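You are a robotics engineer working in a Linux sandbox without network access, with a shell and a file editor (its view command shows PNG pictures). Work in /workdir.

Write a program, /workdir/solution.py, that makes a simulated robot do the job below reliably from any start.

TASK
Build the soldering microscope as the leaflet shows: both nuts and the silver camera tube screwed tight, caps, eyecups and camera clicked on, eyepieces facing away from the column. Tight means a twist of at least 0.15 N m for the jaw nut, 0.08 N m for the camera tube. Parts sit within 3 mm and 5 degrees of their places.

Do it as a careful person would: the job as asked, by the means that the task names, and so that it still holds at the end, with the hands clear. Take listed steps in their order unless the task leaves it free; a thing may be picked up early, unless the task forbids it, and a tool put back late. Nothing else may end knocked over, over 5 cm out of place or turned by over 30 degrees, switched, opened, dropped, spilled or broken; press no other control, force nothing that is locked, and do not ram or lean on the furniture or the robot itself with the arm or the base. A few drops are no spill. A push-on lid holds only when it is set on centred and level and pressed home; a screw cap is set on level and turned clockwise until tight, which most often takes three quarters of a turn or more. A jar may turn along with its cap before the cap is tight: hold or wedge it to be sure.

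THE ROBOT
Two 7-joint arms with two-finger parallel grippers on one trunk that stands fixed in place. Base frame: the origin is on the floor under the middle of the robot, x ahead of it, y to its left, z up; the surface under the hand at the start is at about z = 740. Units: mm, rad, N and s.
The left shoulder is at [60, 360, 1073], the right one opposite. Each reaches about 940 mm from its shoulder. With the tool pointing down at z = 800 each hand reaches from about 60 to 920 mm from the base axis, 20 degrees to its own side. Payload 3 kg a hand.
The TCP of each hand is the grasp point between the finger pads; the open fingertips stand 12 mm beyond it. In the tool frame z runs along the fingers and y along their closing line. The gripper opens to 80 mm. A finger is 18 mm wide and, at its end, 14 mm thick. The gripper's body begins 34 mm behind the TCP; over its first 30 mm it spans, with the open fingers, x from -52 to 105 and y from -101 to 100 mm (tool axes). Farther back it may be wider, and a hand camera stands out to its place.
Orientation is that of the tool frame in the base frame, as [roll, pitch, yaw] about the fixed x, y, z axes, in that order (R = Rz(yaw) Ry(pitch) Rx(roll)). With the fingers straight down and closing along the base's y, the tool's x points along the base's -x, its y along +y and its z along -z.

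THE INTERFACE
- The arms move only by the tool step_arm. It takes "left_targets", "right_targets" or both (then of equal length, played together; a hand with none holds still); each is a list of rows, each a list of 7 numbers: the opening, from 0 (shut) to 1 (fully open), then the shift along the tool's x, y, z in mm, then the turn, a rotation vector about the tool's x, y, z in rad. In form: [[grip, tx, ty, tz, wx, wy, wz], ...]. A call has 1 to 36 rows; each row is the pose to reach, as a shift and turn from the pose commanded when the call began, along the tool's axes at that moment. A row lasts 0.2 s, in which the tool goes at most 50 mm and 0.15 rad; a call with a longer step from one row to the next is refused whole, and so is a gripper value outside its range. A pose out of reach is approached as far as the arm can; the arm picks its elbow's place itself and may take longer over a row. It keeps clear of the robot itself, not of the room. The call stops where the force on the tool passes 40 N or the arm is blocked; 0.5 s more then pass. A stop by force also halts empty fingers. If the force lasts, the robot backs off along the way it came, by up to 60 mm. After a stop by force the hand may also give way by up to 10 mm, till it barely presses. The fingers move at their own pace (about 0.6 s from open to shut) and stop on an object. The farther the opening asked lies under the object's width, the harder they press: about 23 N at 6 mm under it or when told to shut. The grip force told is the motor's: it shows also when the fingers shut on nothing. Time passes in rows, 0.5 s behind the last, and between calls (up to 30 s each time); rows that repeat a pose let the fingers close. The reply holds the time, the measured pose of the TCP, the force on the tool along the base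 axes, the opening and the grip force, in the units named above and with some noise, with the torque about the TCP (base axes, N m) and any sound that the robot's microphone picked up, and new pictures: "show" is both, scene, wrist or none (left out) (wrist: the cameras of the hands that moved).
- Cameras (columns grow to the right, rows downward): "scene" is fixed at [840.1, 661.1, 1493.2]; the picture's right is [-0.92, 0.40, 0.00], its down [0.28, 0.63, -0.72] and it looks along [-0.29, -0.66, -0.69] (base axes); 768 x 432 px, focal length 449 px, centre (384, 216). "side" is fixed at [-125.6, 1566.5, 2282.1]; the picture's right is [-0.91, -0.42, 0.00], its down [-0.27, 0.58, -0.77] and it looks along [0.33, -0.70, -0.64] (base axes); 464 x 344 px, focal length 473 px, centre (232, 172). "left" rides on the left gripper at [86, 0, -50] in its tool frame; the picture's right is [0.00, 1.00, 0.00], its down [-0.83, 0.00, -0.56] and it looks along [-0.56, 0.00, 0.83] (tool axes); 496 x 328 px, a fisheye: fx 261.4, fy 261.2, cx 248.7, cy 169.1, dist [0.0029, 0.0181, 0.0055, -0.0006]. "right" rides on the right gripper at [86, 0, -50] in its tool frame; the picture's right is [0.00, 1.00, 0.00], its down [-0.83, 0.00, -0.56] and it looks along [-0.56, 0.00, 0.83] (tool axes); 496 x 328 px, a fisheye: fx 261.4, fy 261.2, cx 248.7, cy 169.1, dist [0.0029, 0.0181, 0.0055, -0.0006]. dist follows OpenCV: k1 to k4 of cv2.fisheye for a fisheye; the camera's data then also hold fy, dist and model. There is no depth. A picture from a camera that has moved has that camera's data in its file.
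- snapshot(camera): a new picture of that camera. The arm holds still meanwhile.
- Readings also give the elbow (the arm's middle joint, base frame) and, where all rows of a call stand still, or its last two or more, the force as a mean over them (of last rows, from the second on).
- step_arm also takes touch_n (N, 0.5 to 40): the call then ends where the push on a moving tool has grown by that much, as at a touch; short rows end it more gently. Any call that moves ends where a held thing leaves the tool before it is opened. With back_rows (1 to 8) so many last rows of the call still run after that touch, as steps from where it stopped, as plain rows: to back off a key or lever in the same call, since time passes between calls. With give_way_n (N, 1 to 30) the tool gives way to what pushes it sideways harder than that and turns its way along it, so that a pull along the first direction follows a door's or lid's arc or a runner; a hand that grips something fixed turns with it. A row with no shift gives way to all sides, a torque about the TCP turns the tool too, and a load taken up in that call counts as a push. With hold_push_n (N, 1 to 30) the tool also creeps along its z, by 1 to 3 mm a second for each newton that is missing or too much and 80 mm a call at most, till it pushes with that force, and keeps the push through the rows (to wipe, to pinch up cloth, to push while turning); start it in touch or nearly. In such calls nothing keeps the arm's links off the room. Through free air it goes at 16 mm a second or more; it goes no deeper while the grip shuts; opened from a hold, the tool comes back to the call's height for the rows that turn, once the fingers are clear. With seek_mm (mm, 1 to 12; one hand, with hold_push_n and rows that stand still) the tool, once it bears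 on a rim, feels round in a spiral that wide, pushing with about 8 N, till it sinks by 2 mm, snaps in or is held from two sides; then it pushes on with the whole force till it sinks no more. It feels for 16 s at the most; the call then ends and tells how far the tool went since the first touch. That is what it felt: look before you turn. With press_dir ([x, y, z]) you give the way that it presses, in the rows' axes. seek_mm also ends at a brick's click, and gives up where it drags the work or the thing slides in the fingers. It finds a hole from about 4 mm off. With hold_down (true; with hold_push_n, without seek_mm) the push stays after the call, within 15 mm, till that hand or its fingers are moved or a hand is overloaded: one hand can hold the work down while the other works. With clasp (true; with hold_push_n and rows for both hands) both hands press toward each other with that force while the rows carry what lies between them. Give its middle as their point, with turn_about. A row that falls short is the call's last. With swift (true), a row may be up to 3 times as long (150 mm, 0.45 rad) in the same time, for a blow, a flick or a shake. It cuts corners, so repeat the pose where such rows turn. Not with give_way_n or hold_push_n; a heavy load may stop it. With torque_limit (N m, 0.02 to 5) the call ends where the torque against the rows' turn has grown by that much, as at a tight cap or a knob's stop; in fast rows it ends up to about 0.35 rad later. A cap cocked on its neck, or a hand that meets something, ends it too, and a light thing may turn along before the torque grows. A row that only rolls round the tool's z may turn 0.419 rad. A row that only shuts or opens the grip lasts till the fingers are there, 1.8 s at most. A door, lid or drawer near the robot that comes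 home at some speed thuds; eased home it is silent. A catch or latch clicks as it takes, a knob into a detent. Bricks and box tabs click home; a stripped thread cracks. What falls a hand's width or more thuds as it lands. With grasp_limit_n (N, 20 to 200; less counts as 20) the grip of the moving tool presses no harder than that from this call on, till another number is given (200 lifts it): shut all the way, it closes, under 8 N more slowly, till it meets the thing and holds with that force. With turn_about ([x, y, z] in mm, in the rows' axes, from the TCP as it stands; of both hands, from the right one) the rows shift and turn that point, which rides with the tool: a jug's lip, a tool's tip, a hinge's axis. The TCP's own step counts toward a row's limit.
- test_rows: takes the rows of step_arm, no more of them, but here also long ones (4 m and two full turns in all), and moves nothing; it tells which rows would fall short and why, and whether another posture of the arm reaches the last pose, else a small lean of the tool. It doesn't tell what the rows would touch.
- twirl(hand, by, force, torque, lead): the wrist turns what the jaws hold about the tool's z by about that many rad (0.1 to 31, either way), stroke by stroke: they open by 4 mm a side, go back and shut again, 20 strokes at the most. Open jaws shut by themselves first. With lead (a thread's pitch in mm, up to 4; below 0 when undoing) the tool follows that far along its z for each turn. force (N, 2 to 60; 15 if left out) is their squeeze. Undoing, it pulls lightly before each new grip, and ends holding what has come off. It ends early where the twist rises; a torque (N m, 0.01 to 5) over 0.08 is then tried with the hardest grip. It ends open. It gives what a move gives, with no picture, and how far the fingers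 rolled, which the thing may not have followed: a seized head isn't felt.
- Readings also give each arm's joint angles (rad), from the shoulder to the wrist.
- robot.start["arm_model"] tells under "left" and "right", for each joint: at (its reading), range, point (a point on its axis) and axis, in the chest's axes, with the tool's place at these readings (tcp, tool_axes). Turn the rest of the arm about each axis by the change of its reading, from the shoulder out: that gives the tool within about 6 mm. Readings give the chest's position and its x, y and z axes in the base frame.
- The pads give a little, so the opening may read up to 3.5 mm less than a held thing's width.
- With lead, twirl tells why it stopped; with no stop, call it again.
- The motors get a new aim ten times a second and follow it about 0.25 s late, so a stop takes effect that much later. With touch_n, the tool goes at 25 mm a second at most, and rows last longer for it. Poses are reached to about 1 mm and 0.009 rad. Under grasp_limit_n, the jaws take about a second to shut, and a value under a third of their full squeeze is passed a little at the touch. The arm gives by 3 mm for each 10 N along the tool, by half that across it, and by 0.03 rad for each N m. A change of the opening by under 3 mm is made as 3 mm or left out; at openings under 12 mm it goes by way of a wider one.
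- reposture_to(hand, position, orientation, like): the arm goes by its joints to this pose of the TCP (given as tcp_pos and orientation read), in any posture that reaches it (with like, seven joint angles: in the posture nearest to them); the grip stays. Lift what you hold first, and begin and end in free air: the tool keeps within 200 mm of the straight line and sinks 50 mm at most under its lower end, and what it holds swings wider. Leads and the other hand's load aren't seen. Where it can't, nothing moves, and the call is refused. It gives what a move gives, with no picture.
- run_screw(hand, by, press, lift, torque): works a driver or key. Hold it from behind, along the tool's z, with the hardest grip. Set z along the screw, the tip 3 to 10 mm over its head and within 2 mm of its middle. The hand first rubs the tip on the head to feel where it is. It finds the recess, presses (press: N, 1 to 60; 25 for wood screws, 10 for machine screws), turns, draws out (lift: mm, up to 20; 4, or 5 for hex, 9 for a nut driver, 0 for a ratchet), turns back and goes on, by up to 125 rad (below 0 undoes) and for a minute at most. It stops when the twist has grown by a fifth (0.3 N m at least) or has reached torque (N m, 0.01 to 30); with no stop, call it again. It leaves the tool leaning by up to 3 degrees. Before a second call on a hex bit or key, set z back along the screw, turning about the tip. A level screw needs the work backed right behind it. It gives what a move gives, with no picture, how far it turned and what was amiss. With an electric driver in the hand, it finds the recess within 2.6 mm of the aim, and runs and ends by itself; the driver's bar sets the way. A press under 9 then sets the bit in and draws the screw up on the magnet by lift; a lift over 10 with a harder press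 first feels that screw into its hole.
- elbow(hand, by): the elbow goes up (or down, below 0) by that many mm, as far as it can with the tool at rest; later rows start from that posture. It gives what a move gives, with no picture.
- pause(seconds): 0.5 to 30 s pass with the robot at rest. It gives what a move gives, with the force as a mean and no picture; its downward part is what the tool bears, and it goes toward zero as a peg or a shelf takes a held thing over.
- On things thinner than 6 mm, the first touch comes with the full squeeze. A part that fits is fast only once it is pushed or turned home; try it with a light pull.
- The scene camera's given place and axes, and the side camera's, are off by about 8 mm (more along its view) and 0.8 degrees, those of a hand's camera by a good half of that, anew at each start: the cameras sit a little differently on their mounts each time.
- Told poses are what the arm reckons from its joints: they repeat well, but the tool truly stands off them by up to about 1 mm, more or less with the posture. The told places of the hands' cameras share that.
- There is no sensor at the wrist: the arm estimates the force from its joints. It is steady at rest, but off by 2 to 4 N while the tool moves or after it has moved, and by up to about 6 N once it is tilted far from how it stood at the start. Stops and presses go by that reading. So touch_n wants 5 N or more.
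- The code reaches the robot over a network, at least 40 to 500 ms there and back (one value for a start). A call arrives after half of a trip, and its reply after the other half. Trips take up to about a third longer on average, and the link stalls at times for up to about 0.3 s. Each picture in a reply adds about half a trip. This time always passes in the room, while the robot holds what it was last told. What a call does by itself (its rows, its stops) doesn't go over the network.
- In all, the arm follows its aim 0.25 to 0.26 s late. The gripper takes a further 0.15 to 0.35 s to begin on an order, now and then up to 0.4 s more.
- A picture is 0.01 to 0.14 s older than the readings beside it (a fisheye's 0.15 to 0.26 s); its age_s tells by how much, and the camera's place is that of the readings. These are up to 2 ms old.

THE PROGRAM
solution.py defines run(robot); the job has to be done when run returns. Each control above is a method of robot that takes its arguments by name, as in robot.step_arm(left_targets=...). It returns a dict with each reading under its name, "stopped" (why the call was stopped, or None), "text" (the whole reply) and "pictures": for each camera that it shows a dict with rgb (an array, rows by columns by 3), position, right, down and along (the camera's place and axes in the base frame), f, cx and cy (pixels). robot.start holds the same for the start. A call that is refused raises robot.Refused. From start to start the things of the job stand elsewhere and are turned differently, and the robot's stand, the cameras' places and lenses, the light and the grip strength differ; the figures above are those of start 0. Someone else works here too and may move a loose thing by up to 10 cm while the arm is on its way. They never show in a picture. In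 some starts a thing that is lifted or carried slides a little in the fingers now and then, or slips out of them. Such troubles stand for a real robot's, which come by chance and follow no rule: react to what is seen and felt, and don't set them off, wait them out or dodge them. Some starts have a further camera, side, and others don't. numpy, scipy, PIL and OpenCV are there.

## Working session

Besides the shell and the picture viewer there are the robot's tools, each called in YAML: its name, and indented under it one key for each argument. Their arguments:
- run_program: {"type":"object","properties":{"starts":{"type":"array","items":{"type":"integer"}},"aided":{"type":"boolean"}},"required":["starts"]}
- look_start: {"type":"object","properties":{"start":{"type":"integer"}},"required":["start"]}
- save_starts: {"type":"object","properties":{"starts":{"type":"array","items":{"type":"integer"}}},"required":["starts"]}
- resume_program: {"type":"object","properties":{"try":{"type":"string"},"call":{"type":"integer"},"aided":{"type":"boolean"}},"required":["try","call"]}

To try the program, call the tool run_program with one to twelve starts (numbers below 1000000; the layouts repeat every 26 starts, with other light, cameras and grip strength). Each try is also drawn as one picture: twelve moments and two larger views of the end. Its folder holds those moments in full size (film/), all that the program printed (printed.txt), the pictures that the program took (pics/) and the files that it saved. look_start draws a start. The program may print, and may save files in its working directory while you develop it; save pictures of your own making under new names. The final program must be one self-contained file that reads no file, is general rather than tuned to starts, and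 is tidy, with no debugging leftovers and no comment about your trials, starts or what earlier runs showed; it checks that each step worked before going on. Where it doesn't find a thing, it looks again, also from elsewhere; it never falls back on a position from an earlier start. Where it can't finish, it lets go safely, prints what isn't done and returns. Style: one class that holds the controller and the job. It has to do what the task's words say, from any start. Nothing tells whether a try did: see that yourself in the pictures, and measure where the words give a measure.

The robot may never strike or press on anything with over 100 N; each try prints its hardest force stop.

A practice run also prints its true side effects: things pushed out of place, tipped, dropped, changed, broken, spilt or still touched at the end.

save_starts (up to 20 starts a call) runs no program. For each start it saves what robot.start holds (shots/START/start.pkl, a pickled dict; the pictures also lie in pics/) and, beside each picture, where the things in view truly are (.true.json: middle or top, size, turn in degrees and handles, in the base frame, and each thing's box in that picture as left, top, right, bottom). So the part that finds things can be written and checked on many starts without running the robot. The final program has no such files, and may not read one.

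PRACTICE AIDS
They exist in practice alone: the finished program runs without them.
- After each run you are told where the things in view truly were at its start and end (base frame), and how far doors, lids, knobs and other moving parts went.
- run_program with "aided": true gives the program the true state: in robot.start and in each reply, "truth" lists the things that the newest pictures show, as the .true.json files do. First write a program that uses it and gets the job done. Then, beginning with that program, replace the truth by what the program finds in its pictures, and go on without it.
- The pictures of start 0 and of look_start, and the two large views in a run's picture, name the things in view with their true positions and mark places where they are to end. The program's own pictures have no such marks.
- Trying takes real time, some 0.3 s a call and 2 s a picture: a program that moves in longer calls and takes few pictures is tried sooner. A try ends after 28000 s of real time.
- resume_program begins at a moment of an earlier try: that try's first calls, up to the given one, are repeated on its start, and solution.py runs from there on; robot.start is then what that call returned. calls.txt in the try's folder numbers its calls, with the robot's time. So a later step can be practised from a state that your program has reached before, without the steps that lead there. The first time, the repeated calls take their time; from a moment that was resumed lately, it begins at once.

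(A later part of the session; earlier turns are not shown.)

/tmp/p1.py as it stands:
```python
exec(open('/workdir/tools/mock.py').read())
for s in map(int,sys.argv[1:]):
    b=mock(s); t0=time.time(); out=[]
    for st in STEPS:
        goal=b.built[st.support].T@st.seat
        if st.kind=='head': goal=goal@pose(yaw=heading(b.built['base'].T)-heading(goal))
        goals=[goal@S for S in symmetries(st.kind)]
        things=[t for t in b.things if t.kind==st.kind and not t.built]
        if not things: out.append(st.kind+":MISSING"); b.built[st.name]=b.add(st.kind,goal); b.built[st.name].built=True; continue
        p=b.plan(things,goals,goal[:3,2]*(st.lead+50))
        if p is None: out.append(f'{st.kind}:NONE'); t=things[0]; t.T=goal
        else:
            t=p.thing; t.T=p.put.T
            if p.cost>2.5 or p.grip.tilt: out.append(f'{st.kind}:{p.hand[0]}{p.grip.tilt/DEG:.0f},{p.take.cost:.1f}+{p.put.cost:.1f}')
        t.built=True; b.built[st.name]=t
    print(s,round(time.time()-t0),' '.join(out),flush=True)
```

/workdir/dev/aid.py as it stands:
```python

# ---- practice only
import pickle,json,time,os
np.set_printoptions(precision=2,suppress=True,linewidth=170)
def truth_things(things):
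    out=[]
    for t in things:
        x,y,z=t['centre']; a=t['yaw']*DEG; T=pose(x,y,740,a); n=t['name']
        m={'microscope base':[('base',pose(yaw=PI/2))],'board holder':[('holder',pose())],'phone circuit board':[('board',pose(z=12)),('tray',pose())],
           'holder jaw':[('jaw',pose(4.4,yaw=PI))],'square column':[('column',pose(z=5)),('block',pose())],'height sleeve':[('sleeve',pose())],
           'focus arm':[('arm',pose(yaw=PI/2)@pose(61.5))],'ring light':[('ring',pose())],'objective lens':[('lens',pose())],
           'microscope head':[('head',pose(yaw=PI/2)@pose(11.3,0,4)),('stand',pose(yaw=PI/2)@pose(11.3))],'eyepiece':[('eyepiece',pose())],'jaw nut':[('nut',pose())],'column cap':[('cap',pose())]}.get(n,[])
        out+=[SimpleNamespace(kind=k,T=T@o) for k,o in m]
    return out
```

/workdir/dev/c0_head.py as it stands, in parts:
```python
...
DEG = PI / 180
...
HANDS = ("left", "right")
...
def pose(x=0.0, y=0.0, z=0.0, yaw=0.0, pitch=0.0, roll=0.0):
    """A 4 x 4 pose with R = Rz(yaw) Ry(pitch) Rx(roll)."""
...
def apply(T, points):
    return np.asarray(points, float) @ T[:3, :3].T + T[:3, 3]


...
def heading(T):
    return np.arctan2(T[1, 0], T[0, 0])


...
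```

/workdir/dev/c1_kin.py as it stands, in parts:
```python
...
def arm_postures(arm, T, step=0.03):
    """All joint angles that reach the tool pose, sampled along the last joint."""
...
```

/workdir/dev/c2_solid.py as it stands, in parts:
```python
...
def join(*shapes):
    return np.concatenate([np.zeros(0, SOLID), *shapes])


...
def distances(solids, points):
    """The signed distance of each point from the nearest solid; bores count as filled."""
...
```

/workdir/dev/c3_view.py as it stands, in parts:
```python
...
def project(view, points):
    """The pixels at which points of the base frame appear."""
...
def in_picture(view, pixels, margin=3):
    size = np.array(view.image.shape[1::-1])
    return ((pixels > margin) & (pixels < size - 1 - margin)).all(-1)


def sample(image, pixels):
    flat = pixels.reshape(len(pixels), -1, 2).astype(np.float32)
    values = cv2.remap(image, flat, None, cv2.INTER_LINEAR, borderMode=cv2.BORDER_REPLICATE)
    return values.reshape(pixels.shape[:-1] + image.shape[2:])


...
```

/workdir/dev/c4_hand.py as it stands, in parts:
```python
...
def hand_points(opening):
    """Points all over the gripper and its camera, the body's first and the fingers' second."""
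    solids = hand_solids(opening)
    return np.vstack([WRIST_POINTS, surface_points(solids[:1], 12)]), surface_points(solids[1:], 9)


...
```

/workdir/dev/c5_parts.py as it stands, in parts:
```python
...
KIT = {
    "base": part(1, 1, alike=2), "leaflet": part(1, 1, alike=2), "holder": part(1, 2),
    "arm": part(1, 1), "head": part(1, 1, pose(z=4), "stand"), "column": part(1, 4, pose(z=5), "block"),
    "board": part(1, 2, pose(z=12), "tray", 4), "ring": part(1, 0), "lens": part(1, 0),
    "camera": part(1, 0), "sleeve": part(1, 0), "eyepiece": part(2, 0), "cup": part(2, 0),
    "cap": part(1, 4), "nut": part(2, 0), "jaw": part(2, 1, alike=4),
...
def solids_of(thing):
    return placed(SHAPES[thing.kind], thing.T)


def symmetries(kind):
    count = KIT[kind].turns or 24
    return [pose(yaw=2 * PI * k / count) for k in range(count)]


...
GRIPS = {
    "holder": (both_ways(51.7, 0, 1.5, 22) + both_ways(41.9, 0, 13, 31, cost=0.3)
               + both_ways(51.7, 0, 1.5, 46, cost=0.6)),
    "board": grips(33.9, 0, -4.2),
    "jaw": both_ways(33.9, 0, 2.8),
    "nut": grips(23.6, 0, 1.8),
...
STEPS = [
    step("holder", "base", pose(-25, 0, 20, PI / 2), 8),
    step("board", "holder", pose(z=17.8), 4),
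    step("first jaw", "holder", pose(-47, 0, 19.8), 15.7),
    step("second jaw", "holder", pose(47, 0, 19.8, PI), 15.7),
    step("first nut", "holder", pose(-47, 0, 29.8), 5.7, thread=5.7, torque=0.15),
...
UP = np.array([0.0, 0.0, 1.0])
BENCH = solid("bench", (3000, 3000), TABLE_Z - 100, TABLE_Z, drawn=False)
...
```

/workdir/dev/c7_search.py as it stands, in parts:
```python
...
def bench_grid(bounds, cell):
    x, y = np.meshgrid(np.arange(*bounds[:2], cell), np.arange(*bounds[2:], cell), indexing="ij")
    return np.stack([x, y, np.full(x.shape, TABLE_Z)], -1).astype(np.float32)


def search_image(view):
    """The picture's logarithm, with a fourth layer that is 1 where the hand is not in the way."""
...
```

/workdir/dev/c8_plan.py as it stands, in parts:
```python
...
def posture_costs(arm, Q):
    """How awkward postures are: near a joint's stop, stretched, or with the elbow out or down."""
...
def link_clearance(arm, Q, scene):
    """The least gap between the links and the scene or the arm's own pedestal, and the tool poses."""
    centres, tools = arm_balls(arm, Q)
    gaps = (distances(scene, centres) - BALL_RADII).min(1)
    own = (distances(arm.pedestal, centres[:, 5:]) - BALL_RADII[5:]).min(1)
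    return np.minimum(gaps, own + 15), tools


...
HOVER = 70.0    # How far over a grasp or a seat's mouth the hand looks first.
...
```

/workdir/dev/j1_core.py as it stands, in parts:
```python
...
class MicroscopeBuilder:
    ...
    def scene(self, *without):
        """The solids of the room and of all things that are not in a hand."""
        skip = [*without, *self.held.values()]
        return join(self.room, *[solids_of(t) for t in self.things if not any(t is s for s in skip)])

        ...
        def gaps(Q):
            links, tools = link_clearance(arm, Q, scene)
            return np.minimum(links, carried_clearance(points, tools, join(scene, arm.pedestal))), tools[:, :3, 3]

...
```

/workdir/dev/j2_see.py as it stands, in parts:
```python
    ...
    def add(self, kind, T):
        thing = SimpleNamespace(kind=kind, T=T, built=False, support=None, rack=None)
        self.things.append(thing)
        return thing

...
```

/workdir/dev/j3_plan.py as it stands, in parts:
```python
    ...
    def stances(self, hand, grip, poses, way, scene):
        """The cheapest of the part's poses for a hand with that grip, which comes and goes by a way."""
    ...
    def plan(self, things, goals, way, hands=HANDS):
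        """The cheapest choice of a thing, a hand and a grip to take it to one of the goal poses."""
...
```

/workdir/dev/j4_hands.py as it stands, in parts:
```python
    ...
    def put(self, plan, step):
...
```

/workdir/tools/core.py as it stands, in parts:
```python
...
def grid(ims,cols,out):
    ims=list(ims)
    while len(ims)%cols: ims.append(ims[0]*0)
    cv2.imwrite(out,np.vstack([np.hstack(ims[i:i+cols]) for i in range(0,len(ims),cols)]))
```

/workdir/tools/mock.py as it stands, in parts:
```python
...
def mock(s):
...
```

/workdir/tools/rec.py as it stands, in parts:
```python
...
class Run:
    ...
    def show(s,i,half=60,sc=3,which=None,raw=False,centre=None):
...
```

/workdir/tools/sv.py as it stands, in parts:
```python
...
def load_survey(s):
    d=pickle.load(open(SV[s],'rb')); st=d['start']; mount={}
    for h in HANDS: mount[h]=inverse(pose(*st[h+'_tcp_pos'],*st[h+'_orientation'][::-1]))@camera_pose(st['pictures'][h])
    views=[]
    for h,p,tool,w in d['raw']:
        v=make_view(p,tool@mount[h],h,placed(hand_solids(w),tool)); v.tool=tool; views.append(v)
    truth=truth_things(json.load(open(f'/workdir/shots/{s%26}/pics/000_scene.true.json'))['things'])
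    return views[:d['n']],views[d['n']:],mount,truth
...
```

```bash
cd /workdir; cat tools/sv.py; export OMP_NUM_THREADS=1 OPENBLAS_NUM_THREADS=1; (python /tmp/p1.py 0 1 2 3 4 5 6 > /tmp/a.txt 2>&1 &) ; python /tmp/p1.py 7 8 9 15 19 22 24 > /tmp/b.txt 2>&1; sleep 20; cat /tmp/a.txt /tmp/b.txt
```

```text
exec(open('/workdir/tools/core.py').read()); exec(open('/workdir/dev/aid.py').read())
SV={int(f.split('start')[1].split('/')[0]):f for f in sorted(glob.glob('/workdir/runs/*/survey.pkl'))}
def load_survey(s):
    d=pickle.load(open(SV[s],'rb')); st=d['start']; mount={}
    for h in HANDS: mount[h]=inverse(pose(*st[h+'_tcp_pos'],*st[h+'_orientation'][::-1]))@camera_pose(st['pictures'][h])
    views=[]
    for h,p,tool,w in d['raw']:
        v=make_view(p,tool@mount[h],h,placed(hand_solids(w),tool)); v.tool=tool; views.append(v)
    truth=truth_things(json.load(open(f'/workdir/shots/{s%26}/pics/000_scene.true.json'))['things'])
    return views[:d['n']],views[d['n']:],mount,truth
def gam(im,g=None):
    g=g or np.percentile(im,97); return (255*np.clip(im[...,::-1]/g,0,1)**0.8).astype(np.uint8)
0 40 holder:l15,0.1+0.6 jaw:l-15,1.1+1.4 nut:r15,0.7+0.1 nut:r-15,1.1+0.2 sleeve:l70,1.6+3.1 ring:r15,0.1+1.2 lens:r15,0.1+0.5 tube:l90,1.4+4.1 eyepiece:l30,1.0+0.3
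1 39 holder:l15,0.2+1.2 jaw:l-15,0.7+1.4 jaw:r15,0.6+1.8 nut:l-15,1.0+0.8 nut:l-15,1.2+0.2 sleeve:l70,1.6+2.9 lens:r15,0.1+0.6 tube:r90,1.1+4.1 eyepiece:l-15,0.2+0.2
2 44 holder:l15,0.2+0.5 jaw:l15,0.7+1.6 nut:r15,1.1+0.1 sleeve:r70,2.5+3.1 cap:NONE ring:r30,0.3+1.3 lens:r15,0.1+0.5 tube:r90,0.9+4.1 eyepiece:l-15,0.2+0.2 cup:l-15,0.6+0.1
3 40 holder:r15,0.2+0.5 board:NONE nut:r-15,0.7+0.3 column:l-15,0.1+0.2 sleeve:l70,1.9+3.0 arm:l15,0.1+2.0 lens:r15,0.1+0.5 tube:l90,1.0+4.2 eyepiece:r15,0.1+0.1
4 24 holder:l15,0.1+0.6 jaw:NONE nut:r-15,2.1+0.2 column:l-30,0.3+0.3 sleeve:l70,4.9+3.1 arm:l-30,0.4+1.8 cap:l-15,1.0+0.5 head:r-15,0.2+0.1 tube:MISSING camera:r15,0.1+0.2 eyepiece:r-15,0.2+0.2
5 43 holder:l15,0.2+0.5 board:r30,0.4+3.1 jaw:l15,1.0+1.4 jaw:l15,0.8+1.0 nut:l15,1.0+0.2 sleeve:l70,1.8+3.0 cap:NONE ring:r15,0.1+1.2 tube:r90,4.1+4.0 eyepiece:l30,0.5+0.3
6 19 holder:l15,0.2+0.5 jaw:NONE nut:NONE column:l-15,0.3+0.2 sleeve:l70,1.8+2.9 arm:NONE cap:r-15,0.7+0.1 lens:r15,0.1+0.5 tube:NONE eyepiece:l-30,4.3+0.3 cup:r-15,0.4+0.2
7 37 holder:l15,0.2+0.5 jaw:l15,0.6+1.0 nut:l30,1.7+0.4 sleeve:r70,2.9+3.1 tube:l90,2.0+4.1
8 38 holder:l-15,0.2+0.9 jaw:l15,0.5+1.4 jaw:l-15,0.5+1.9 sleeve:l70,4.2+2.9 ring:r-15,0.2+1.1 lens:r15,0.1+0.6 tube:NONE camera:l15,0.2+0.1 eyepiece:l30,0.4+0.3
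9 25 holder:l30,1.2+0.4 nut:r-15,2.3+0.2 nut:l30,4.6+0.3 column:l-30,0.4+0.3 sleeve:l70,4.5+2.9 tube:NONE
15 32 holder:l15,0.2+0.5 board:l15,0.8+2.2 jaw:l15,0.5+1.1 jaw:r30,0.9+1.2 sleeve:l70,1.8+2.9 arm:l30,4.6+0.5 lens:r15,0.1+0.6 tube:MISSING
19 41 holder:l15,0.4+2.1 sleeve:l70,3.3+3.1 cap:l30,1.3+0.3 lens:l-15,0.2+0.6 tube:NONE cup:r15,0.5+0.1
22 37 holder:l15,0.1+0.5 column:l-15,0.1+0.1 sleeve:l70,1.8+2.9 ring:r-30,0.4+1.3 lens:r15,0.1+0.6 tube:r90,1.2+4.2 eyepiece:r30,2.0+0.3 cup:r-15,0.4+0.2 cup:l-15,0.5+0.2
24 36 jaw:l15,0.5+1.4 nut:l-15,0.9+0.4 nut:l-15,2.6+0.8 sleeve:NONE cap:NONE tube:NONE eyepiece:r-15,0.2+0.4 eyepiece:NONE cup:r30,0.6+0.4 cup:r-15,0.5+0.2
```

```bash
cd /workdir; cat > /tmp/p2.py <<'E'
exec(open('/workdir/tools/mock.py').read())
for s in map(int,sys.argv[1:]):
    b=mock(s); t0=time.time(); print('== layout',s,'base',b.built['base'].T[:2,3],round(heading(b.built['base'].T)/DEG))
    for st in STEPS:
        goal=b.built[st.support].T@st.seat
        if st.kind=='head': goal=goal@pose(yaw=heading(b.built['base'].T)-heading(goal))
        goals=[goal@S for S in symmetries(st.kind)]
        things=[t for t in b.things if t.kind==st.kind and not t.built]
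        if not things: b.built[st.name]=b.add(st.kind,goal); b.built[st.name].built=True; continue
        way=goal[:3,2]*(st.lead+50)
        p=b.plan(things,goals,way)
        if p is None:
            t=things[0]; sc=b.scene(t)
            near=sorted([(round(float(distances(solids_of(u),t.T[:3,3]+[0,0,10]))),u.kind) for u in b.things if u is not t])[:3]
            print(st.name,t.T[:3,3],'yaw',round(heading(t.T)/DEG),'z-axis',t.T[:3,2],'reach',[round(np.linalg.norm(t.T[:2,3]-b.arms[h].point[0][:2])) for h in HANDS],near,'room',distances(b.room[1:],t.T[:3,3]).round())
            for h in HANDS:
                print('   ',h,' '.join(f"{g.tilt/DEG:.0f}:{b.stances(h,g,[t.T@S for S in symmetries(t.kind)],HOVER*UP,sc).cost:.1f}/{b.stances(h,g,goals,way,sc).cost:.1f}" for g in GRIPS[t.kind]).replace('inf','-'))
            t.T=goal
        else: t=p.thing; t.T=p.put.T
        t.built=True; b.built[st.name]=t
E
export OMP_NUM_THREADS=1 OPENBLAS_NUM_THREADS=1; (python /tmp/p2.py 2 3 4 5 6 > /tmp/a.txt 2>&1 &) ; python /tmp/p2.py 8 9 19 24 > /tmp/b.txt 2>&1; sleep 30; cat /tmp/a.txt /tmp/b.txt
```

```text
== layout 2 base [565.78  10.47] 3
cap [728.63  -3.41 739.45] yaw 14 z-axis [ 0. -0.  1.] reach [761, 758] [(42, 'base'), (69, 'column'), (86, 'sleeve')] room 1000.0
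    left 0:-/0.1 15:-/0.1 -15:-/0.1 30:-/0.3 -30:-/0.3 45:-/0.6 60:-/1.1
    right 0:-/0.1 15:-/0.1 -15:-/0.1 30:-/0.3 -30:-/0.3 45:-/0.6 60:-/1.0
== layout 3 base [641.38 -66.56] 3
board [509.66  98.96 752.24] yaw 81 z-axis [-0.  0.  1.] reach [520, 642] [(19, 'tray'), (66, 'cap'), (74, 'sleeve')] room 1000.0
    left 0:-/1.9 15:-/2.4 -15:-/2.2 30:-/3.1 -30:-/8.6 45:-/5.2 60:-/-
    right 0:-/1.9 15:-/2.2 -15:-/2.4 30:-/3.0 -30:-/5.3 45:-/5.0 60:-/-
== layout 4 base [726.55  10.41] 1
second jaw [898.16 301.29 739.8 ] yaw 29 z-axis [-0. -0.  1.] reach [840, 1068] [(104, 'block'), (113, 'arm'), (131, 'column')] room 1000.0
    left 0:-/1.0 15:-/1.4 -15:-/1.0 30:-/2.6 -30:-/1.2 45:-/- 60:-/- 0:-/1.5 15:-/1.0 -15:-/2.9 30:-/1.2 -30:-/6.0 45:-/1.6 60:-/4.2
    right 0:-/2.4 15:-/1.7 -15:-/5.1 30:-/2.7 -30:-/- 45:-/- 60:-/- 0:-/1.0 15:-/1.9 -15:-/1.4 30:-/- -30:-/3.6 45:-/- 60:-/-
== layout 5 base [549.45 -35.3 ] 1
cap [792.8   28.46 739.43] yaw 36 z-axis [ 0. -0.  1.] reach [804, 830] [(43, 'eyepiece'), (125, 'base'), (1000, 'arm')] room 1000.0
    left 0:-/0.1 15:-/0.1 -15:-/0.1 30:-/0.4 -30:-/0.3 45:-/0.7 60:-/1.1
    right 0:-/0.1 15:-/0.1 -15:-/0.1 30:-/0.3 -30:-/0.3 45:-/0.6 60:-/1.0
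== layout 6 base [648.64 -57.2 ] 2
second jaw [728.75 284.81 740.4 ] yaw 77 z-axis [0. 0. 1.] reach [673, 929] [(73, 'sleeve'), (79, 'arm'), (166, 'block')] room 1000.0
    left 0:-/3.0 15:-/1.9 -15:-/4.2 30:-/2.7 -30:-/- 45:-/- 60:-/- 0:-/1.0 15:-/1.0 -15:-/1.4 30:-/- -30:-/3.6 45:-/- 60:-/-
    right 0:-/1.0 15:-/1.4 -15:-/1.0 30:-/2.6 -30:-/3.0 45:-/- 60:-/- 0:-/1.2 15:-/1.0 -15:-/2.3 30:-/2.9 -30:-/5.2 45:-/- 60:-/-
second nut [851.68 -60.12 740.28] yaw 0 z-axis [ 0. -0.  1.] reach [896, 846] [(57, 'leaflet'), (71, 'eyepiece'), (83, 'base')] room 1000.0
    left 0:-/0.1 15:-/0.2 -15:-/0.2 30:-/0.4 -30:-/0.4 45:-/0.7 60:-/1.2
    right 0:-/0.1 15:-/0.1 -15:-/0.2 30:-/0.5 -30:-/0.5 45:-/0.9 60:-/1.4
arm [819.81 230.97 740.28] yaw -149 z-axis [0. 0. 1.] reach [771, 963] [(74, 'block'), (1000, 'base'), (1000, 'board')] room 1000.0
    left 0:0.2/- 15:0.2/- -15:-/1.9 30:0.4/- -30:-/1.8 45:0.7/- 60:1.3/- 0:0.2/- 15:-/2.0 -15:0.2/- 30:-/1.8 -30:0.4/- 45:-/2.0 60:-/1.8 0:-/2.9 15:1.6/- -15:-/0.3 30:1.1/- -30:-/0.4 45:2.7/- 60:-/- 0:-/- 15:-/- -15:1.5/- 30:-/0.4 -30:3.5/- 45:-/0.7 60:-/1.6
    right 0:-/1.6 15:-/- -15:-/1.9 30:-/- -30:-/1.8 45:-/- 60:-/- 0:-/1.7 15:-/2.0 -15:-/- 30:-/1.8 -30:-/- 45:-/2.1 60:-/2.0 0:-/2.8 15:-/- -15:-/0.3 30:-/- -30:-/0.4 45:-/- 60:-/- 0:-/- 15:-/- -15:-/- 30:-/0.5 -30:-/- 45:-/1.0 60:-/1.3
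tube [ 662.97 -206.07  753.96] yaw 14 z-axis [-0.97 -0.25 -0.  ] reach [827, 622] [(53, 'stand'), (65, 'base'), (73, 'holder')] room 1000.0
    left 0:-/0.1 15:-/0.2 -15:-/0.1 30:-/0.3 -30:-/0.3 45:-/0.6 60:-/1.0 75:-/2.0 -75:-/2.1 90:-/4.2 -90:-/- 105:-/- 120:-/-
    right 0:-/0.0 15:-/0.1 -15:-/0.1 30:-/0.3 -30:-/0.3 45:-/0.6 60:-/1.0 75:-/2.0 -75:-/2.0 90:-/4.1 -90:-/- 105:-/- 120:-/-
== layout 8 base [606.9   54.71] -6
tube [537.21 -75.39 753.76] yaw 159 z-axis [ 0.94 -0.34 -0.  ] reach [646, 556] [(52, 'base'), (60, 'holder'), (80, 'jaw')] room 1000.0
    left 0:-/0.0 15:-/0.1 -15:-/0.1 30:-/0.3 -30:-/0.3 45:-/0.6 60:-/0.9 75:-/2.0 -75:-/2.0 90:-/4.1 -90:-/- 105:-/- 120:-/-
    right 0:-/0.1 15:-/0.1 -15:-/0.1 30:-/0.3 -30:-/0.3 45:-/0.6 60:-/1.0 75:-/2.0 -75:-/2.1 90:-/4.2 -90:-/- 105:-/- 120:-/-
== layout 9 base [648.78  64.4 ] 0
tube [ 819.38 -301.46  753.56] yaw -156 z-axis [ 0.89  0.45 -0.  ] reach [1007, 762] [(70, 'leaflet'), (96, 'eyepiece'), (141, 'cup')] room 1000.0
    left 0:-/0.1 15:-/0.1 -15:-/0.1 30:-/0.3 -30:-/0.3 45:-/0.6 60:-/1.0 75:-/2.0 -75:-/2.0 90:-/4.1 -90:-/- 105:-/- 120:-/-
    right 0:-/0.1 15:-/0.2 -15:-/0.1 30:-/0.3 -30:-/0.3 45:-/0.6 60:-/1.0 75:-/2.0 -75:-/2.1 90:-/4.2 -90:2.4/- 105:-/- 120:-/-
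== layout 19 base [534.9   25.69] 0
tube [ 739.11 -204.78  753.42] yaw 180 z-axis [ 0.14 -0.99 -0.  ] reach [883, 697] [(3, 'leaflet'), (71, 'stand'), (141, 'cup')] room 1000.0
    left 0:-/0.0 15:-/0.1 -15:-/0.1 30:-/0.3 -30:-/0.3 45:-/0.5 60:-/0.9 75:-/2.0 -75:-/2.0 90:-/4.1 -90:-/- 105:-/- 120:-/-
    right 0:-/0.0 15:-/0.1 -15:-/0.1 30:-/0.3 -30:-/0.3 45:-/0.6 60:-/0.9 75:-/2.0 -75:-/2.1 90:-/4.1 -90:-/- 105:-/- 120:-/-
== layout 24 base [716.58  46.52] 177
sleeve [836.61 179.12 740.04] yaw 0 z-axis [ 0. -0.  1.] reach [797, 945] [(53, 'base'), (57, 'block'), (88, 'holder')] room 1000.0
    left 0:1.1/- 30:0.4/- 45:0.8/- 70:-/3.0 80:-/1.9 90:-/2.3
    right 0:-/- 30:-/- 45:-/- 70:-/3.1 80:-/1.9 90:-/2.9
cap [528.52  -3.33 739.64] yaw 17 z-axis [-0.  0.  1.] reach [593, 589] [(46, 'tube'), (66, 'base'), (82, 'eyepiece')] room 1000.0
    left 0:-/0.1 15:-/0.1 -15:-/0.1 30:-/0.3 -30:-/0.3 45:-/0.6 60:-/1.0
    right 0:-/0.1 15:-/0.1 -15:-/0.1 30:-/0.4 -30:-/0.3 45:-/0.7 60:-/1.1
tube [528.17 -61.31 753.52] yaw 16 z-axis [-0.94 -0.34 -0.  ] reach [630, 555] [(67, 'eyepiece'), (71, 'base'), (138, 'column')] room 1000.0
    left 0:-/0.0 15:-/0.1 -15:-/0.1 30:-/0.3 -30:-/0.3 45:-/0.6 60:-/0.9 75:-/1.7 -75:-/2.3 90:-/2.5 -90:-/3.4 105:-/5.0 120:-/-
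    right 0:-/0.0 15:-/0.1 -15:-/0.1 30:-/0.3 -30:-/0.3 45:-/0.6 60:-/1.0 75:-/1.8 -75:-/3.0 90:-/2.4 -90:-/4.1 105:-/3.9 120:-/-
second eyepiece [496.24  87.4  740.24] yaw 0 z-axis [ 0. -0.  1.] reach [514, 625] [(62, 'tray'), (102, 'base'), (121, 'ring')] room 1000.0
    left 0:-/1.3 15:-/0.2 -15:-/0.2 30:-/0.3 -30:-/0.3 45:-/0.7 60:-/1.6
    right 0:-/- 15:-/0.3 -15:-/0.2 30:-/0.4 -30:-/0.3 45:-/0.6 60:-/1.0
```

```bash
cd /workdir; cat > /tmp/p3.py <<'E'
exec(open('/workdir/tools/mock.py').read())
def who(b,t,pts):
    L=[(distances(solids_of(u),pts).min(),u.kind) for u in b.things if u is not t]+[(distances(b.room[k:k+1],pts).min(),f'room{k}') for k in range(len(b.room))]
    d,k=min(L); return f'{k}{d:.0f}'
def diag(s,kind,pos,drop=()):
    b=mock(s); t=min([u for u in b.things if u.kind==kind],key=lambda u:np.linalg.norm(u.T[:2,3]-pos))
    print('==',s,kind,t.T[:3,3],[(u.kind,u.T[:2,3].round().tolist()) for u in b.things if np.linalg.norm(u.T[:2,3]-t.T[:2,3])<230 and u is not t])
    sc=b.scene(t)
    for h in HANDS:
        for g in GRIPS[kind]:
            body,fing=hand_points(min(g.width+10,80)); out=[]
            for S in symmetries(kind)[::(3 if KIT[kind].turns==0 and kind!='tube' else 1)]:
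                tool=t.T@S@g.T; Q=arm_postures(b.arms[h],tool)
                if not len(Q) or tool[2,2]>-0.3: continue
                if distances(BENCH,apply(tool,body)).min()<0: continue
                c=posture_costs(b.arms[h],Q); gaps=link_clearance(b.arms[h],Q,sc)[0]
                out.append(f"[{who(b,t,apply(tool,body))} {who(b,t,apply(tool,fing))} c{c.min():.1f} link{gaps.max():.0f}]")
            if out: print('  ',h,round(g.tilt/DEG),' '.join(out[:4]))
diag(4,'jaw',[898,301]); diag(6,'jaw',[728,284]); diag(6,'nut',[851,-60]); diag(3,'board',[509,99]); diag(9,'tube',[819,-301]); diag(19,'tube',[739,-204])
E
export OMP_NUM_THREADS=1 OPENBLAS_NUM_THREADS=1; python /tmp/p3.py
```

```text
== 4 jaw [898.16 301.29 739.8 ] [('arm', [731.0, 274.0]), ('column', [883.0, 159.0]), ('block', [883.0, 159.0]), ('sleeve', [778.0, 189.0])]
   left -30 [column1 room03 c0.2 link28]
   left 30 [column1 room03 c0.2 link28]
   left 45 [column1 room03 c0.2 link-0]
== 6 jaw [728.75 284.81 740.4 ] [('arm', [820.0, 231.0]), ('column', [839.0, 120.0]), ('block', [839.0, 120.0]), ('holder', [602.0, 237.0]), ('sleeve', [735.0, 194.0]), ('jaw', [514.0, 211.0])]
   left 0 [arm-9 room03 c0.0 link53]
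   left 15 [arm-3 room03 c0.0 link37]
   left -15 [arm-13 room03 c0.1 link32]
   left 30 [arm3 room03 c0.0 link-18]
   left -30 [arm-17 room03 c0.6 link12]
   left 45 [arm3 room03 c0.0 link-64]
   left 0 [arm-9 room03 c0.0 link53]
   left 15 [arm-13 room03 c0.0 link32]
   left -15 [arm-3 room03 c0.0 link37]
   left 30 [arm-17 room03 c0.0 link12]
   left -30 [arm3 room03 c0.0 link-18]
   left 45 [arm-19 room03 c0.0 link-11]
== 6 nut [851.68 -60.12 740.28] [('base', [649.0, -57.0]), ('head', [756.0, -225.0]), ('stand', [756.0, -225.0]), ('column', [839.0, 120.0]), ('block', [839.0, 120.0]), ('eyepiece', [848.0, 25.0]), ('cup', [841.0, -266.0])]
   right 30 [eyepiece2 room02 c0.2 link10] [base-3 room02 c2.1 link-26]
   right -30 [base-20 room02 c0.2 link10] [base-7 room02 c0.2 link-21]
   right 45 [base-13 room02 c0.2 link-15] [base-16 room02 c0.2 link-13]
== 3 board [509.66  98.96 752.24] [('base', [641.0, -67.0]), ('arm', [647.0, 274.0]), ('holder', [518.0, 223.0]), ('tray', [510.0, 99.0]), ('sleeve', [601.0, 86.0]), ('cap', [433.0, 61.0]), ('nut', [417.0, -9.0]), ('nut', [466.0, -42.0])]
   left 0 [sleeve-15 tray5 c0.1 link57] [sleeve-15 tray5 c0.0 link57]
   left 15 [sleeve-13 tray4 c0.0 link59] [sleeve-13 tray4 c0.0 link60]
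   left -15 [sleeve-13 tray4 c0.6 link60] [sleeve-13 tray4 c0.0 link59]
   left 30 [sleeve-11 tray5 c0.1 link62] [sleeve-8 tray5 c0.0 link64]
   left -30 [sleeve-8 tray5 c1.3 link64] [sleeve-11 tray5 c0.1 link62]
   left 45 [sleeve-9 tray5 c0.1 link33] [sleeve-6 tray5 c0.0 link45]
   right 0 [sleeve-15 tray5 c0.0 link57] [sleeve-15 tray5 c0.6 link57]
   right 15 [sleeve-13 tray4 c0.0 link59] [sleeve-13 tray4 c0.4 link60]
   right -15 [sleeve-13 tray4 c0.0 link60] [sleeve-13 tray4 c0.6 link59]
   right 30 [sleeve-11 tray5 c0.0 link62] [sleeve-8 tray5 c0.1 link64]
   right -30 [sleeve-8 tray5 c0.1 link64] [sleeve-11 tray5 c0.7 link62]
   right 45 [sleeve-9 tray5 c0.6 link33] [sleeve-6 tray5 c0.2 link45]
== 9 tube [ 819.38 -301.46  753.56] [('head', [755.0, -126.0]), ('stand', [755.0, -126.0]), ('leaflet', [884.0, -189.0]), ('eyepiece', [747.0, -217.0]), ('lens', [752.0, -365.0]), ('cup', [682.0, -222.0])]
   right 90 [leaflet-0 room0-7 c0.1 link43] [leaflet-1 room02 c1.0 link50]
   right -90 [leaflet9 room02 c0.4 link50] [eyepiece7 room0-7 c0.0 link44]
   right 105 [eyepiece-1 room0-8 c0.0 link54] [leaflet4 room0-0 c0.5 link58] [leaflet-1 room0-8 c1.6 link23]
   right 120 [eyepiece-9 room0-9 c0.0 link45] [eyepiece-1 room0-1 c0.5 link49] [room06 room0-9 c1.5 link44]
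== 19 tube [ 739.11 -204.78  753.42] [('head', [637.0, -157.0]), ('stand', [637.0, -157.0]), ('leaflet', [724.0, -237.0]), ('cup', [598.0, -279.0])]
   right 75 [leaflet-1 room0-9 c0.0 link-46] [leaflet-1 room0-1 c0.0 link-8] [leaflet-1 room0-9 c0.0 link24]
   right -75 [leaflet-1 room0-1 c0.0 link-8] [leaflet-1 room0-9 c0.0 link24] [leaflet-1 room0-9 c0.0 link-46]
   right 90 [leaflet-1 room0-7 c0.0 link-44] [leaflet-1 leaflet0 c0.0 link-5] [leaflet-1 room0-7 c0.0 link12]
   right -90 [leaflet-0 leaflet0 c0.0 link-5] [leaflet-1 room0-7 c0.0 link12] [leaflet-1 room0-7 c0.0 link-44]
   right 105 [leaflet-1 room0-9 c0.0 link-45] [leaflet-1 room0-1 c0.0 link-7] [head-4 room0-9 c0.0 link-7]
   right 120 [head-5 room0-10 c0.0 link-48] [head-11 room0-2 c0.0 link-15] [head-15 room0-10 c0.0 link-23]
```

```bash
cd /workdir; cat tools/core.py
cat > /tmp/p4.py <<'E'
exec(open('/workdir/tools/mock.py').read())
ims=[]
for s in (4,15,19):
    b=mock(s); V,C,m,tr=load_survey(s)
    for v in V+C: v.T=v.tool@b.mount[v.hand]
    # ortho mosaic of bench, nearest view
    g=bench_grid((330,1000,-560,620),1.4)+np.float32([0,0,10]); out=np.zeros(g.shape[:2]+(3,),np.float32); best=np.full(g.shape[:2],1e9)
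    for v in V:
        px=project(v,g); ok=in_picture(v,px,5)&(sample(search_image(v),px)[...,3]>0.9); d=np.linalg.norm(g[...,:2]-v.T[:2,3],axis=-1)+1e9*~ok
        im=sample(v.image/np.median(v.image)*110,px); out[d<best]=im[d<best]; best=np.minimum(best,d)
    out=np.ascontiguousarray(out.clip(0,255).astype(np.uint8)[::-1,::-1,::-1])
    for t in b.things:
        c=(int(out.shape[1]-(t.T[1,3]+560)/1.4),int(out.shape[0]-(t.T[0,3]-330)/1.4)); cv2.putText(out,t.kind,c,0,0.4,(0,255,255),1)
    ims.append(out)
cv2.imwrite('/workdir/view/a.png',np.vstack(ims))
E
export OMP_NUM_THREADS=1 OPENBLAS_NUM_THREADS=1; python /tmp/p4.py
```

```text
import glob,pickle,json,sys,time,os
for f in sorted(glob.glob('/workdir/dev/c[0-8]_*.py')): exec(compile(open(f).read(),f,'exec'))
np.set_printoptions(precision=2,suppress=True,linewidth=170)
def overlay(view,solids,others,centre,half,s,edges=None,gain=1.0,all_=False,label=''):
    u=project(view,np.array(centre,float))
    M=np.array([[s,0,s*(half-u[0])],[0,s,s*(half-u[1])]])
    o=cv2.warpAffine(view.image[...,::-1],M,(int(2*half*s),)*2,flags=cv2.INTER_CUBIC)
    o=(255*np.clip(o*gain/np.percentile(view.image,97),0,1)**0.8).astype(np.uint8).copy()
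    if solids is not None and len(solids):
        eye=view.T[:3,3]
        if all_:
            P,_,_=edge_points(solids,eye,1.5); k=cast(join(solids,others,view.blockers),eye,unit(P-eye))[0]>np.linalg.norm(P-eye,axis=1)-1; uv=project(view,P[k])
        else: uv=visible_edges(view,solids,others).pixels
        for p in uv: cv2.circle(o,tuple(np.round(((p-u+half)*s)*16).astype(int).tolist()),10,(0,255,0),-1,cv2.LINE_AA,4)
    o=cv2.rotate(o,cv2.ROTATE_180)
    cv2.putText(o,label,(2,14),cv2.FONT_HERSHEY_SIMPLEX,0.5,(0,255,255),1)
    return o
def grid(ims,cols,out):
    ims=list(ims)
    while len(ims)%cols: ims.append(ims[0]*0)
    cv2.imwrite(out,np.vstack([np.hstack(ims[i:i+cols]) for i in range(0,len(ims),cols)]))
```

View /workdir/view/a.png

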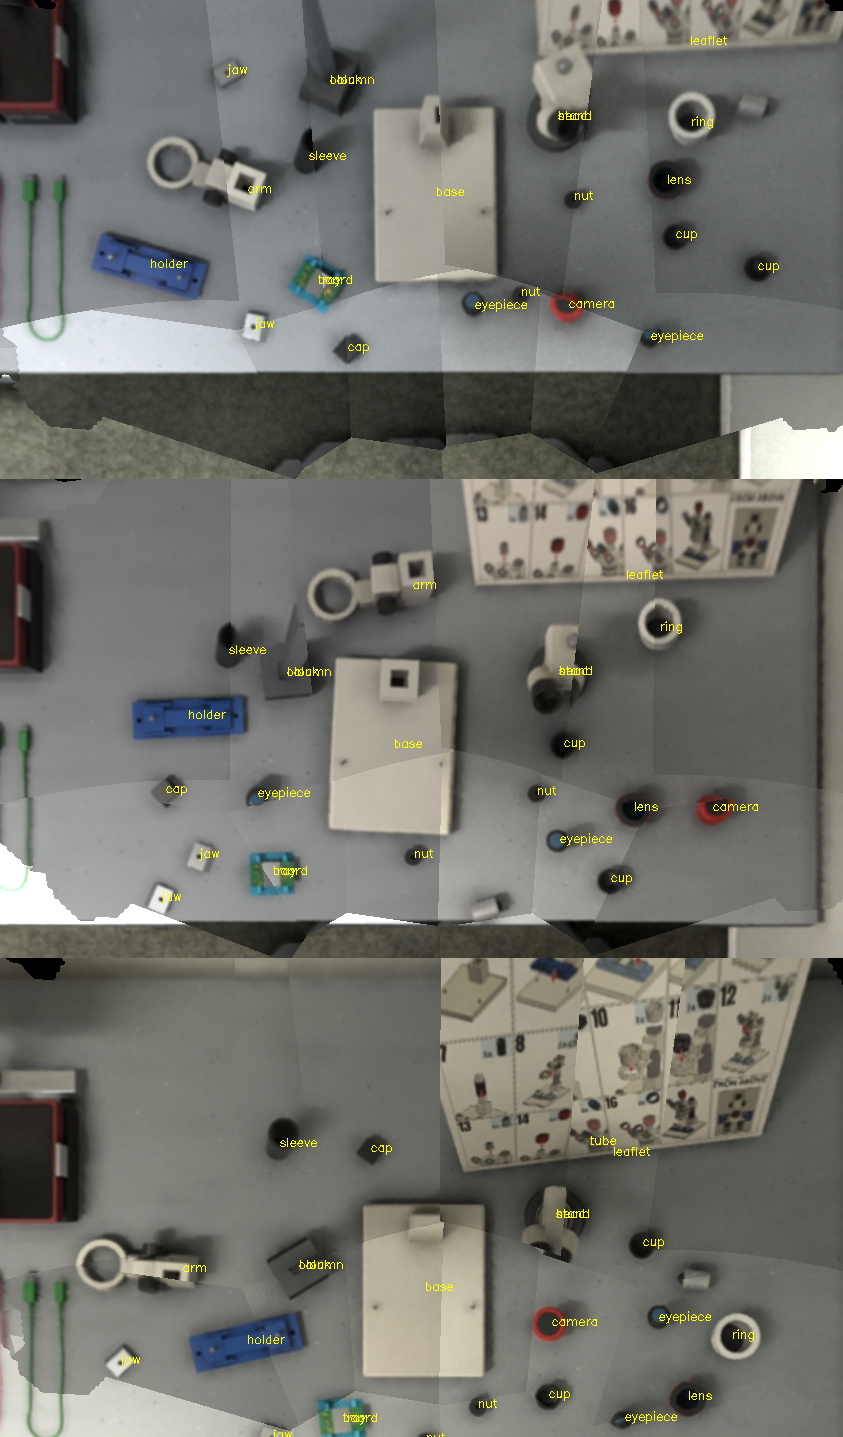

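```bash
cd /workdir; cat tools/dimfit.py; for r in 014 015 016 017 018 019 020 021; do grep -h "tube" runs/${r}_start0/trace.txt | grep "^  \[" | head -8 | cut -c1-120; echo; done
```

```text
def dimfit(make,p0,sig,groups,widths=(2,1.2,0.8,0.8),posesig=(2,2,1,.02,.02,.03)):
    """groups: list of [T, views, scene(,posesig)]; fits dims p (dict) and one pose per group"""
    keys=list(sig); p=dict(p0); nk=len(keys)
    def pts(m,e):
        k=e.source[:,3].astype(int); sc=m['half'][k].copy(); b=e.source[:,4]>0; sc[b,:2]=m['bore'][k][b]
        return np.einsum('nij,nj->ni',m['T'][k,:3,:3],e.source[:,:3]*sc)+m['T'][k,:3,3]
    nv=sum(len(g[1]) for g in groups); n=nk+6*len(groups)+3*nv
    pri=np.r_[[sig[k] for k in keys],np.concatenate([g[3] if len(g)>3 else posesig for g in groups]),np.full(3*nv,0.3)]; x=np.zeros(n); T0=[g[0] for g in groups]
    for w in widths:
        obs=[]; j=0
        for gi,g in enumerate(groups):
            for v in g[1]:
                v2=SimpleNamespace(**vars(v)); v2.T=shifted(v.T,x[nk+6*len(groups)+3*j:][:3]); v2.off=x[nk+6*len(groups)+3*j:][:3].copy()
                e=visible_edges(v2,placed(make(p),g[0]),g[2],2.5)
                if len(e.points)>4: find_edges(v2,e,int(2*w+1)); obs.append((gi,j,v2,e))
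                j+=1
        for it in range(3):
            A=np.diag(pri**-2.); b=-x/pri**2; m=make(p); ms=[make({**p,k:p[k]+0.01}) for k in keys]; tot=seen=0
            for gi,j,v,e in obs:
                T=groups[gi][0]; at=nk+6*len(groups)+3*j; own=pts(m,e); P=apply(T,own)-(x[at:at+3]-v.off); miss,wt=match_edges(v,e,P,w); sl=edge_slopes(v,e,P)
                J=np.zeros((len(P),n)); J[:,:nk]=np.stack([dot((pts(q,e)-own)@T[:3,:3].T,sl)*100 for q in ms],1); J[:,nk+6*gi:][:,:6]=twist_slopes(T,P,sl); J[:,at:at+3]=-sl
                A+=J.T@(J*wt[:,None])/w**2; b+=J.T@(wt*miss)/w**2; tot+=wt.sum(); seen+=e.trust.sum()
            C=np.linalg.inv(A); x+=C@b
            for i,k in enumerate(keys): p[k]=p0[k]+x[i]
            for gi,g in enumerate(groups): g[0]=T0[gi]@from_twist(x[nk+6*gi:][:6])
    print('support',round(tot/seen,3),' '.join(f'{k}={p[k]:.2f}({np.sqrt(C[i,i]):.2f})' for i,k in enumerate(keys)))
    return p

  [0] locate tube sup 0.54 seen 78 move [ 1.82  0.36 -0.12 -0.    0.    1.73] err [0.43 0.48 0.54]
  [1] locate tube sup 0.52 seen 179 move [ 0.17  0.08  0.27 -0.    0.    0.35] err [0.33 0.36 0.37]
  [2] gauge tube sup 0.58 seen 108 move [-0.01 -0.1  -0.01  0.   -0.16  0.  ] err [0.18 0.24 0.17]
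  [3] gauge tube sup 0.58 seen 109 move [-0.05 -0.1  -0.05 -0.   -0.26  0.01] err [0.42 0.24 0.37]
  [4] gauge tube sup 0.51 seen 363 move [ 0.02 -0.04 -0.05  0.    0.18  0.01] err [0.16 0.21 0.16]
  [5] gauge tube sup 0.52 seen 357 move [ 0.11 -0.05 -0.17 -0.    0.18  0.02] err [0.29 0.21 0.27]
  [8] gauge tube sup 0.39 seen 123 move [-0.01 -0.01 -0.03  0.   -0.12 -0.04] err [0.18 0.24 0.18]
  [9] gauge tube sup 0.39 seen 119 move [-0.06 -0.01 -0.28  0.   -0.87 -0.02] err [0.48 0.24 0.5 ]


  [1] locate tube sup 0.13 seen 258 move [-0.8  -0.1  -2.35  0.15  3.55  0.  ] err [0.42 0.55 0.44]
  [4] locate tube sup 0.21 seen 230 move [ 0.57 -0.97 -3.42 -0.61  0.74  0.  ] err [0.98 0.93 0.6 ]

  [0] locate tube sup 0.53 seen 78 move [ 1.87  0.42 -0.06 -0.    0.    1.74] err [0.44 0.49 0.54]
  [1] locate tube sup 0.51 seen 179 move [ 0.24  0.03  0.32 -0.    0.    0.35] err [0.33 0.37 0.37]
  [2] gauge tube sup 0.57 seen 108 move [-0.04 -0.12  0.01 -0.   -0.15  0.04] err [0.18 0.24 0.17]
  [3] gauge tube sup 0.57 seen 108 move [-0.31 -0.11  0.12 -0.   -0.22  0.02] err [0.42 0.24 0.37]
  [4] gauge tube sup 0.50 seen 350 move [-0.02 -0.06 -0.03 -0.    0.13 -0.08] err [0.17 0.21 0.16]
  [5] gauge tube sup 0.50 seen 351 move [-0.05 -0.06 -0.07 -0.    0.13 -0.09] err [0.3  0.21 0.27]
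  [8] gauge tube sup 0.40 seen 119 move [-0.01 -0.01 -0.02  0.   -0.06 -0.02] err [0.18 0.24 0.18]
  [9] gauge tube sup 0.39 seen 118 move [-0.06 -0.02 -0.31 -0.   -0.94  0.03] err [0.49 0.24 0.52]

  [1] locate tube sup 0.33 seen 356 move [-5.72 -2.36 -2.85  1.11  1.72  0.  ] err [0.32 0.37 0.35]

  [0] locate_work head+tube sup 0.28 seen 899 move [ 0.05  0.14 -0.18  0.22  0.18  0.15] err [0.26 0.27 0.29]
  [2] locate tube sup 0.10 seen 301 move [ 2.13  3.73 -1.37 -1.81  1.33  0.  ] err [0.56 0.4  0.5 ]

  [0] locate_work head+tube sup 0.28 seen 897 move [-0.03  0.18 -0.09  0.08  0.28  0.08] err [0.27 0.28 0.28]
  [1] <genexpr> head+tube sup 0.06 seen 1134 move [ 1.14  0.03  0.21 -0.23  0.63  5.7 ] err [0.42 0.46 0.32]
  [2] <genexpr> head+tube sup 0.23 seen 1154 move [-0.91  1.6   0.01  0.09  0.16 14.37] err [0.35 0.36 0.25]
  [3] <genexpr> head+tube sup 0.35 seen 1153 move [ 0.09  1.41 -0.24 -0.42  0.04  3.47] err [0.33 0.33 0.24]
  [4] <genexpr> head+tube sup 0.35 seen 1153 move [ 0.08  1.42 -0.24 -0.42  0.   -8.47] err [0.33 0.33 0.24]
  [5] <genexpr> head+tube sup 0.11 seen 1113 move [-1.43 -0.26 -0.36 -0.42 -0.69 -9.52] err [0.47 0.42 0.29]
  [6] <genexpr> head+tube sup 0.05 seen 1148 move [-0.25 -1.57 -0.16  0.55 -0.11 -0.35] err [0.5  0.48 0.35]
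  [7] <genexpr> head+tube sup 0.05 seen 1158 move [ 0.01 -0.64 -0.19  0.27 -0.2   7.27] err [0.46 0.5  0.33]
```

```bash
cd /workdir; cat > /tmp/v1.py <<'E'
exec(open('/workdir/tools/rec.py').read())
R=Run('014'); ims=R.show(1,45,4,raw=True)+R.show(4,55,3.273,which=[0],raw=True)
R=Run('020'); ims+=R.show(2,45,4,raw=True)
print([i.shape for i in ims]); ims=[cv2.resize(i,(360,360)) for i in ims]
grid(ims,4,'/workdir/view/a.png')
E
export OMP_NUM_THREADS=1 OPENBLAS_NUM_THREADS=1; python /tmp/v1.py
```

```text
[(360, 360, 3), (360, 360, 3), (360, 360, 3), (360, 360, 3), (360, 360, 3), (360, 360, 3), (360, 360, 3), (360, 360, 3), (360, 360, 3), (360, 360, 3), (360, 360, 3), (360, 360, 3)]
```

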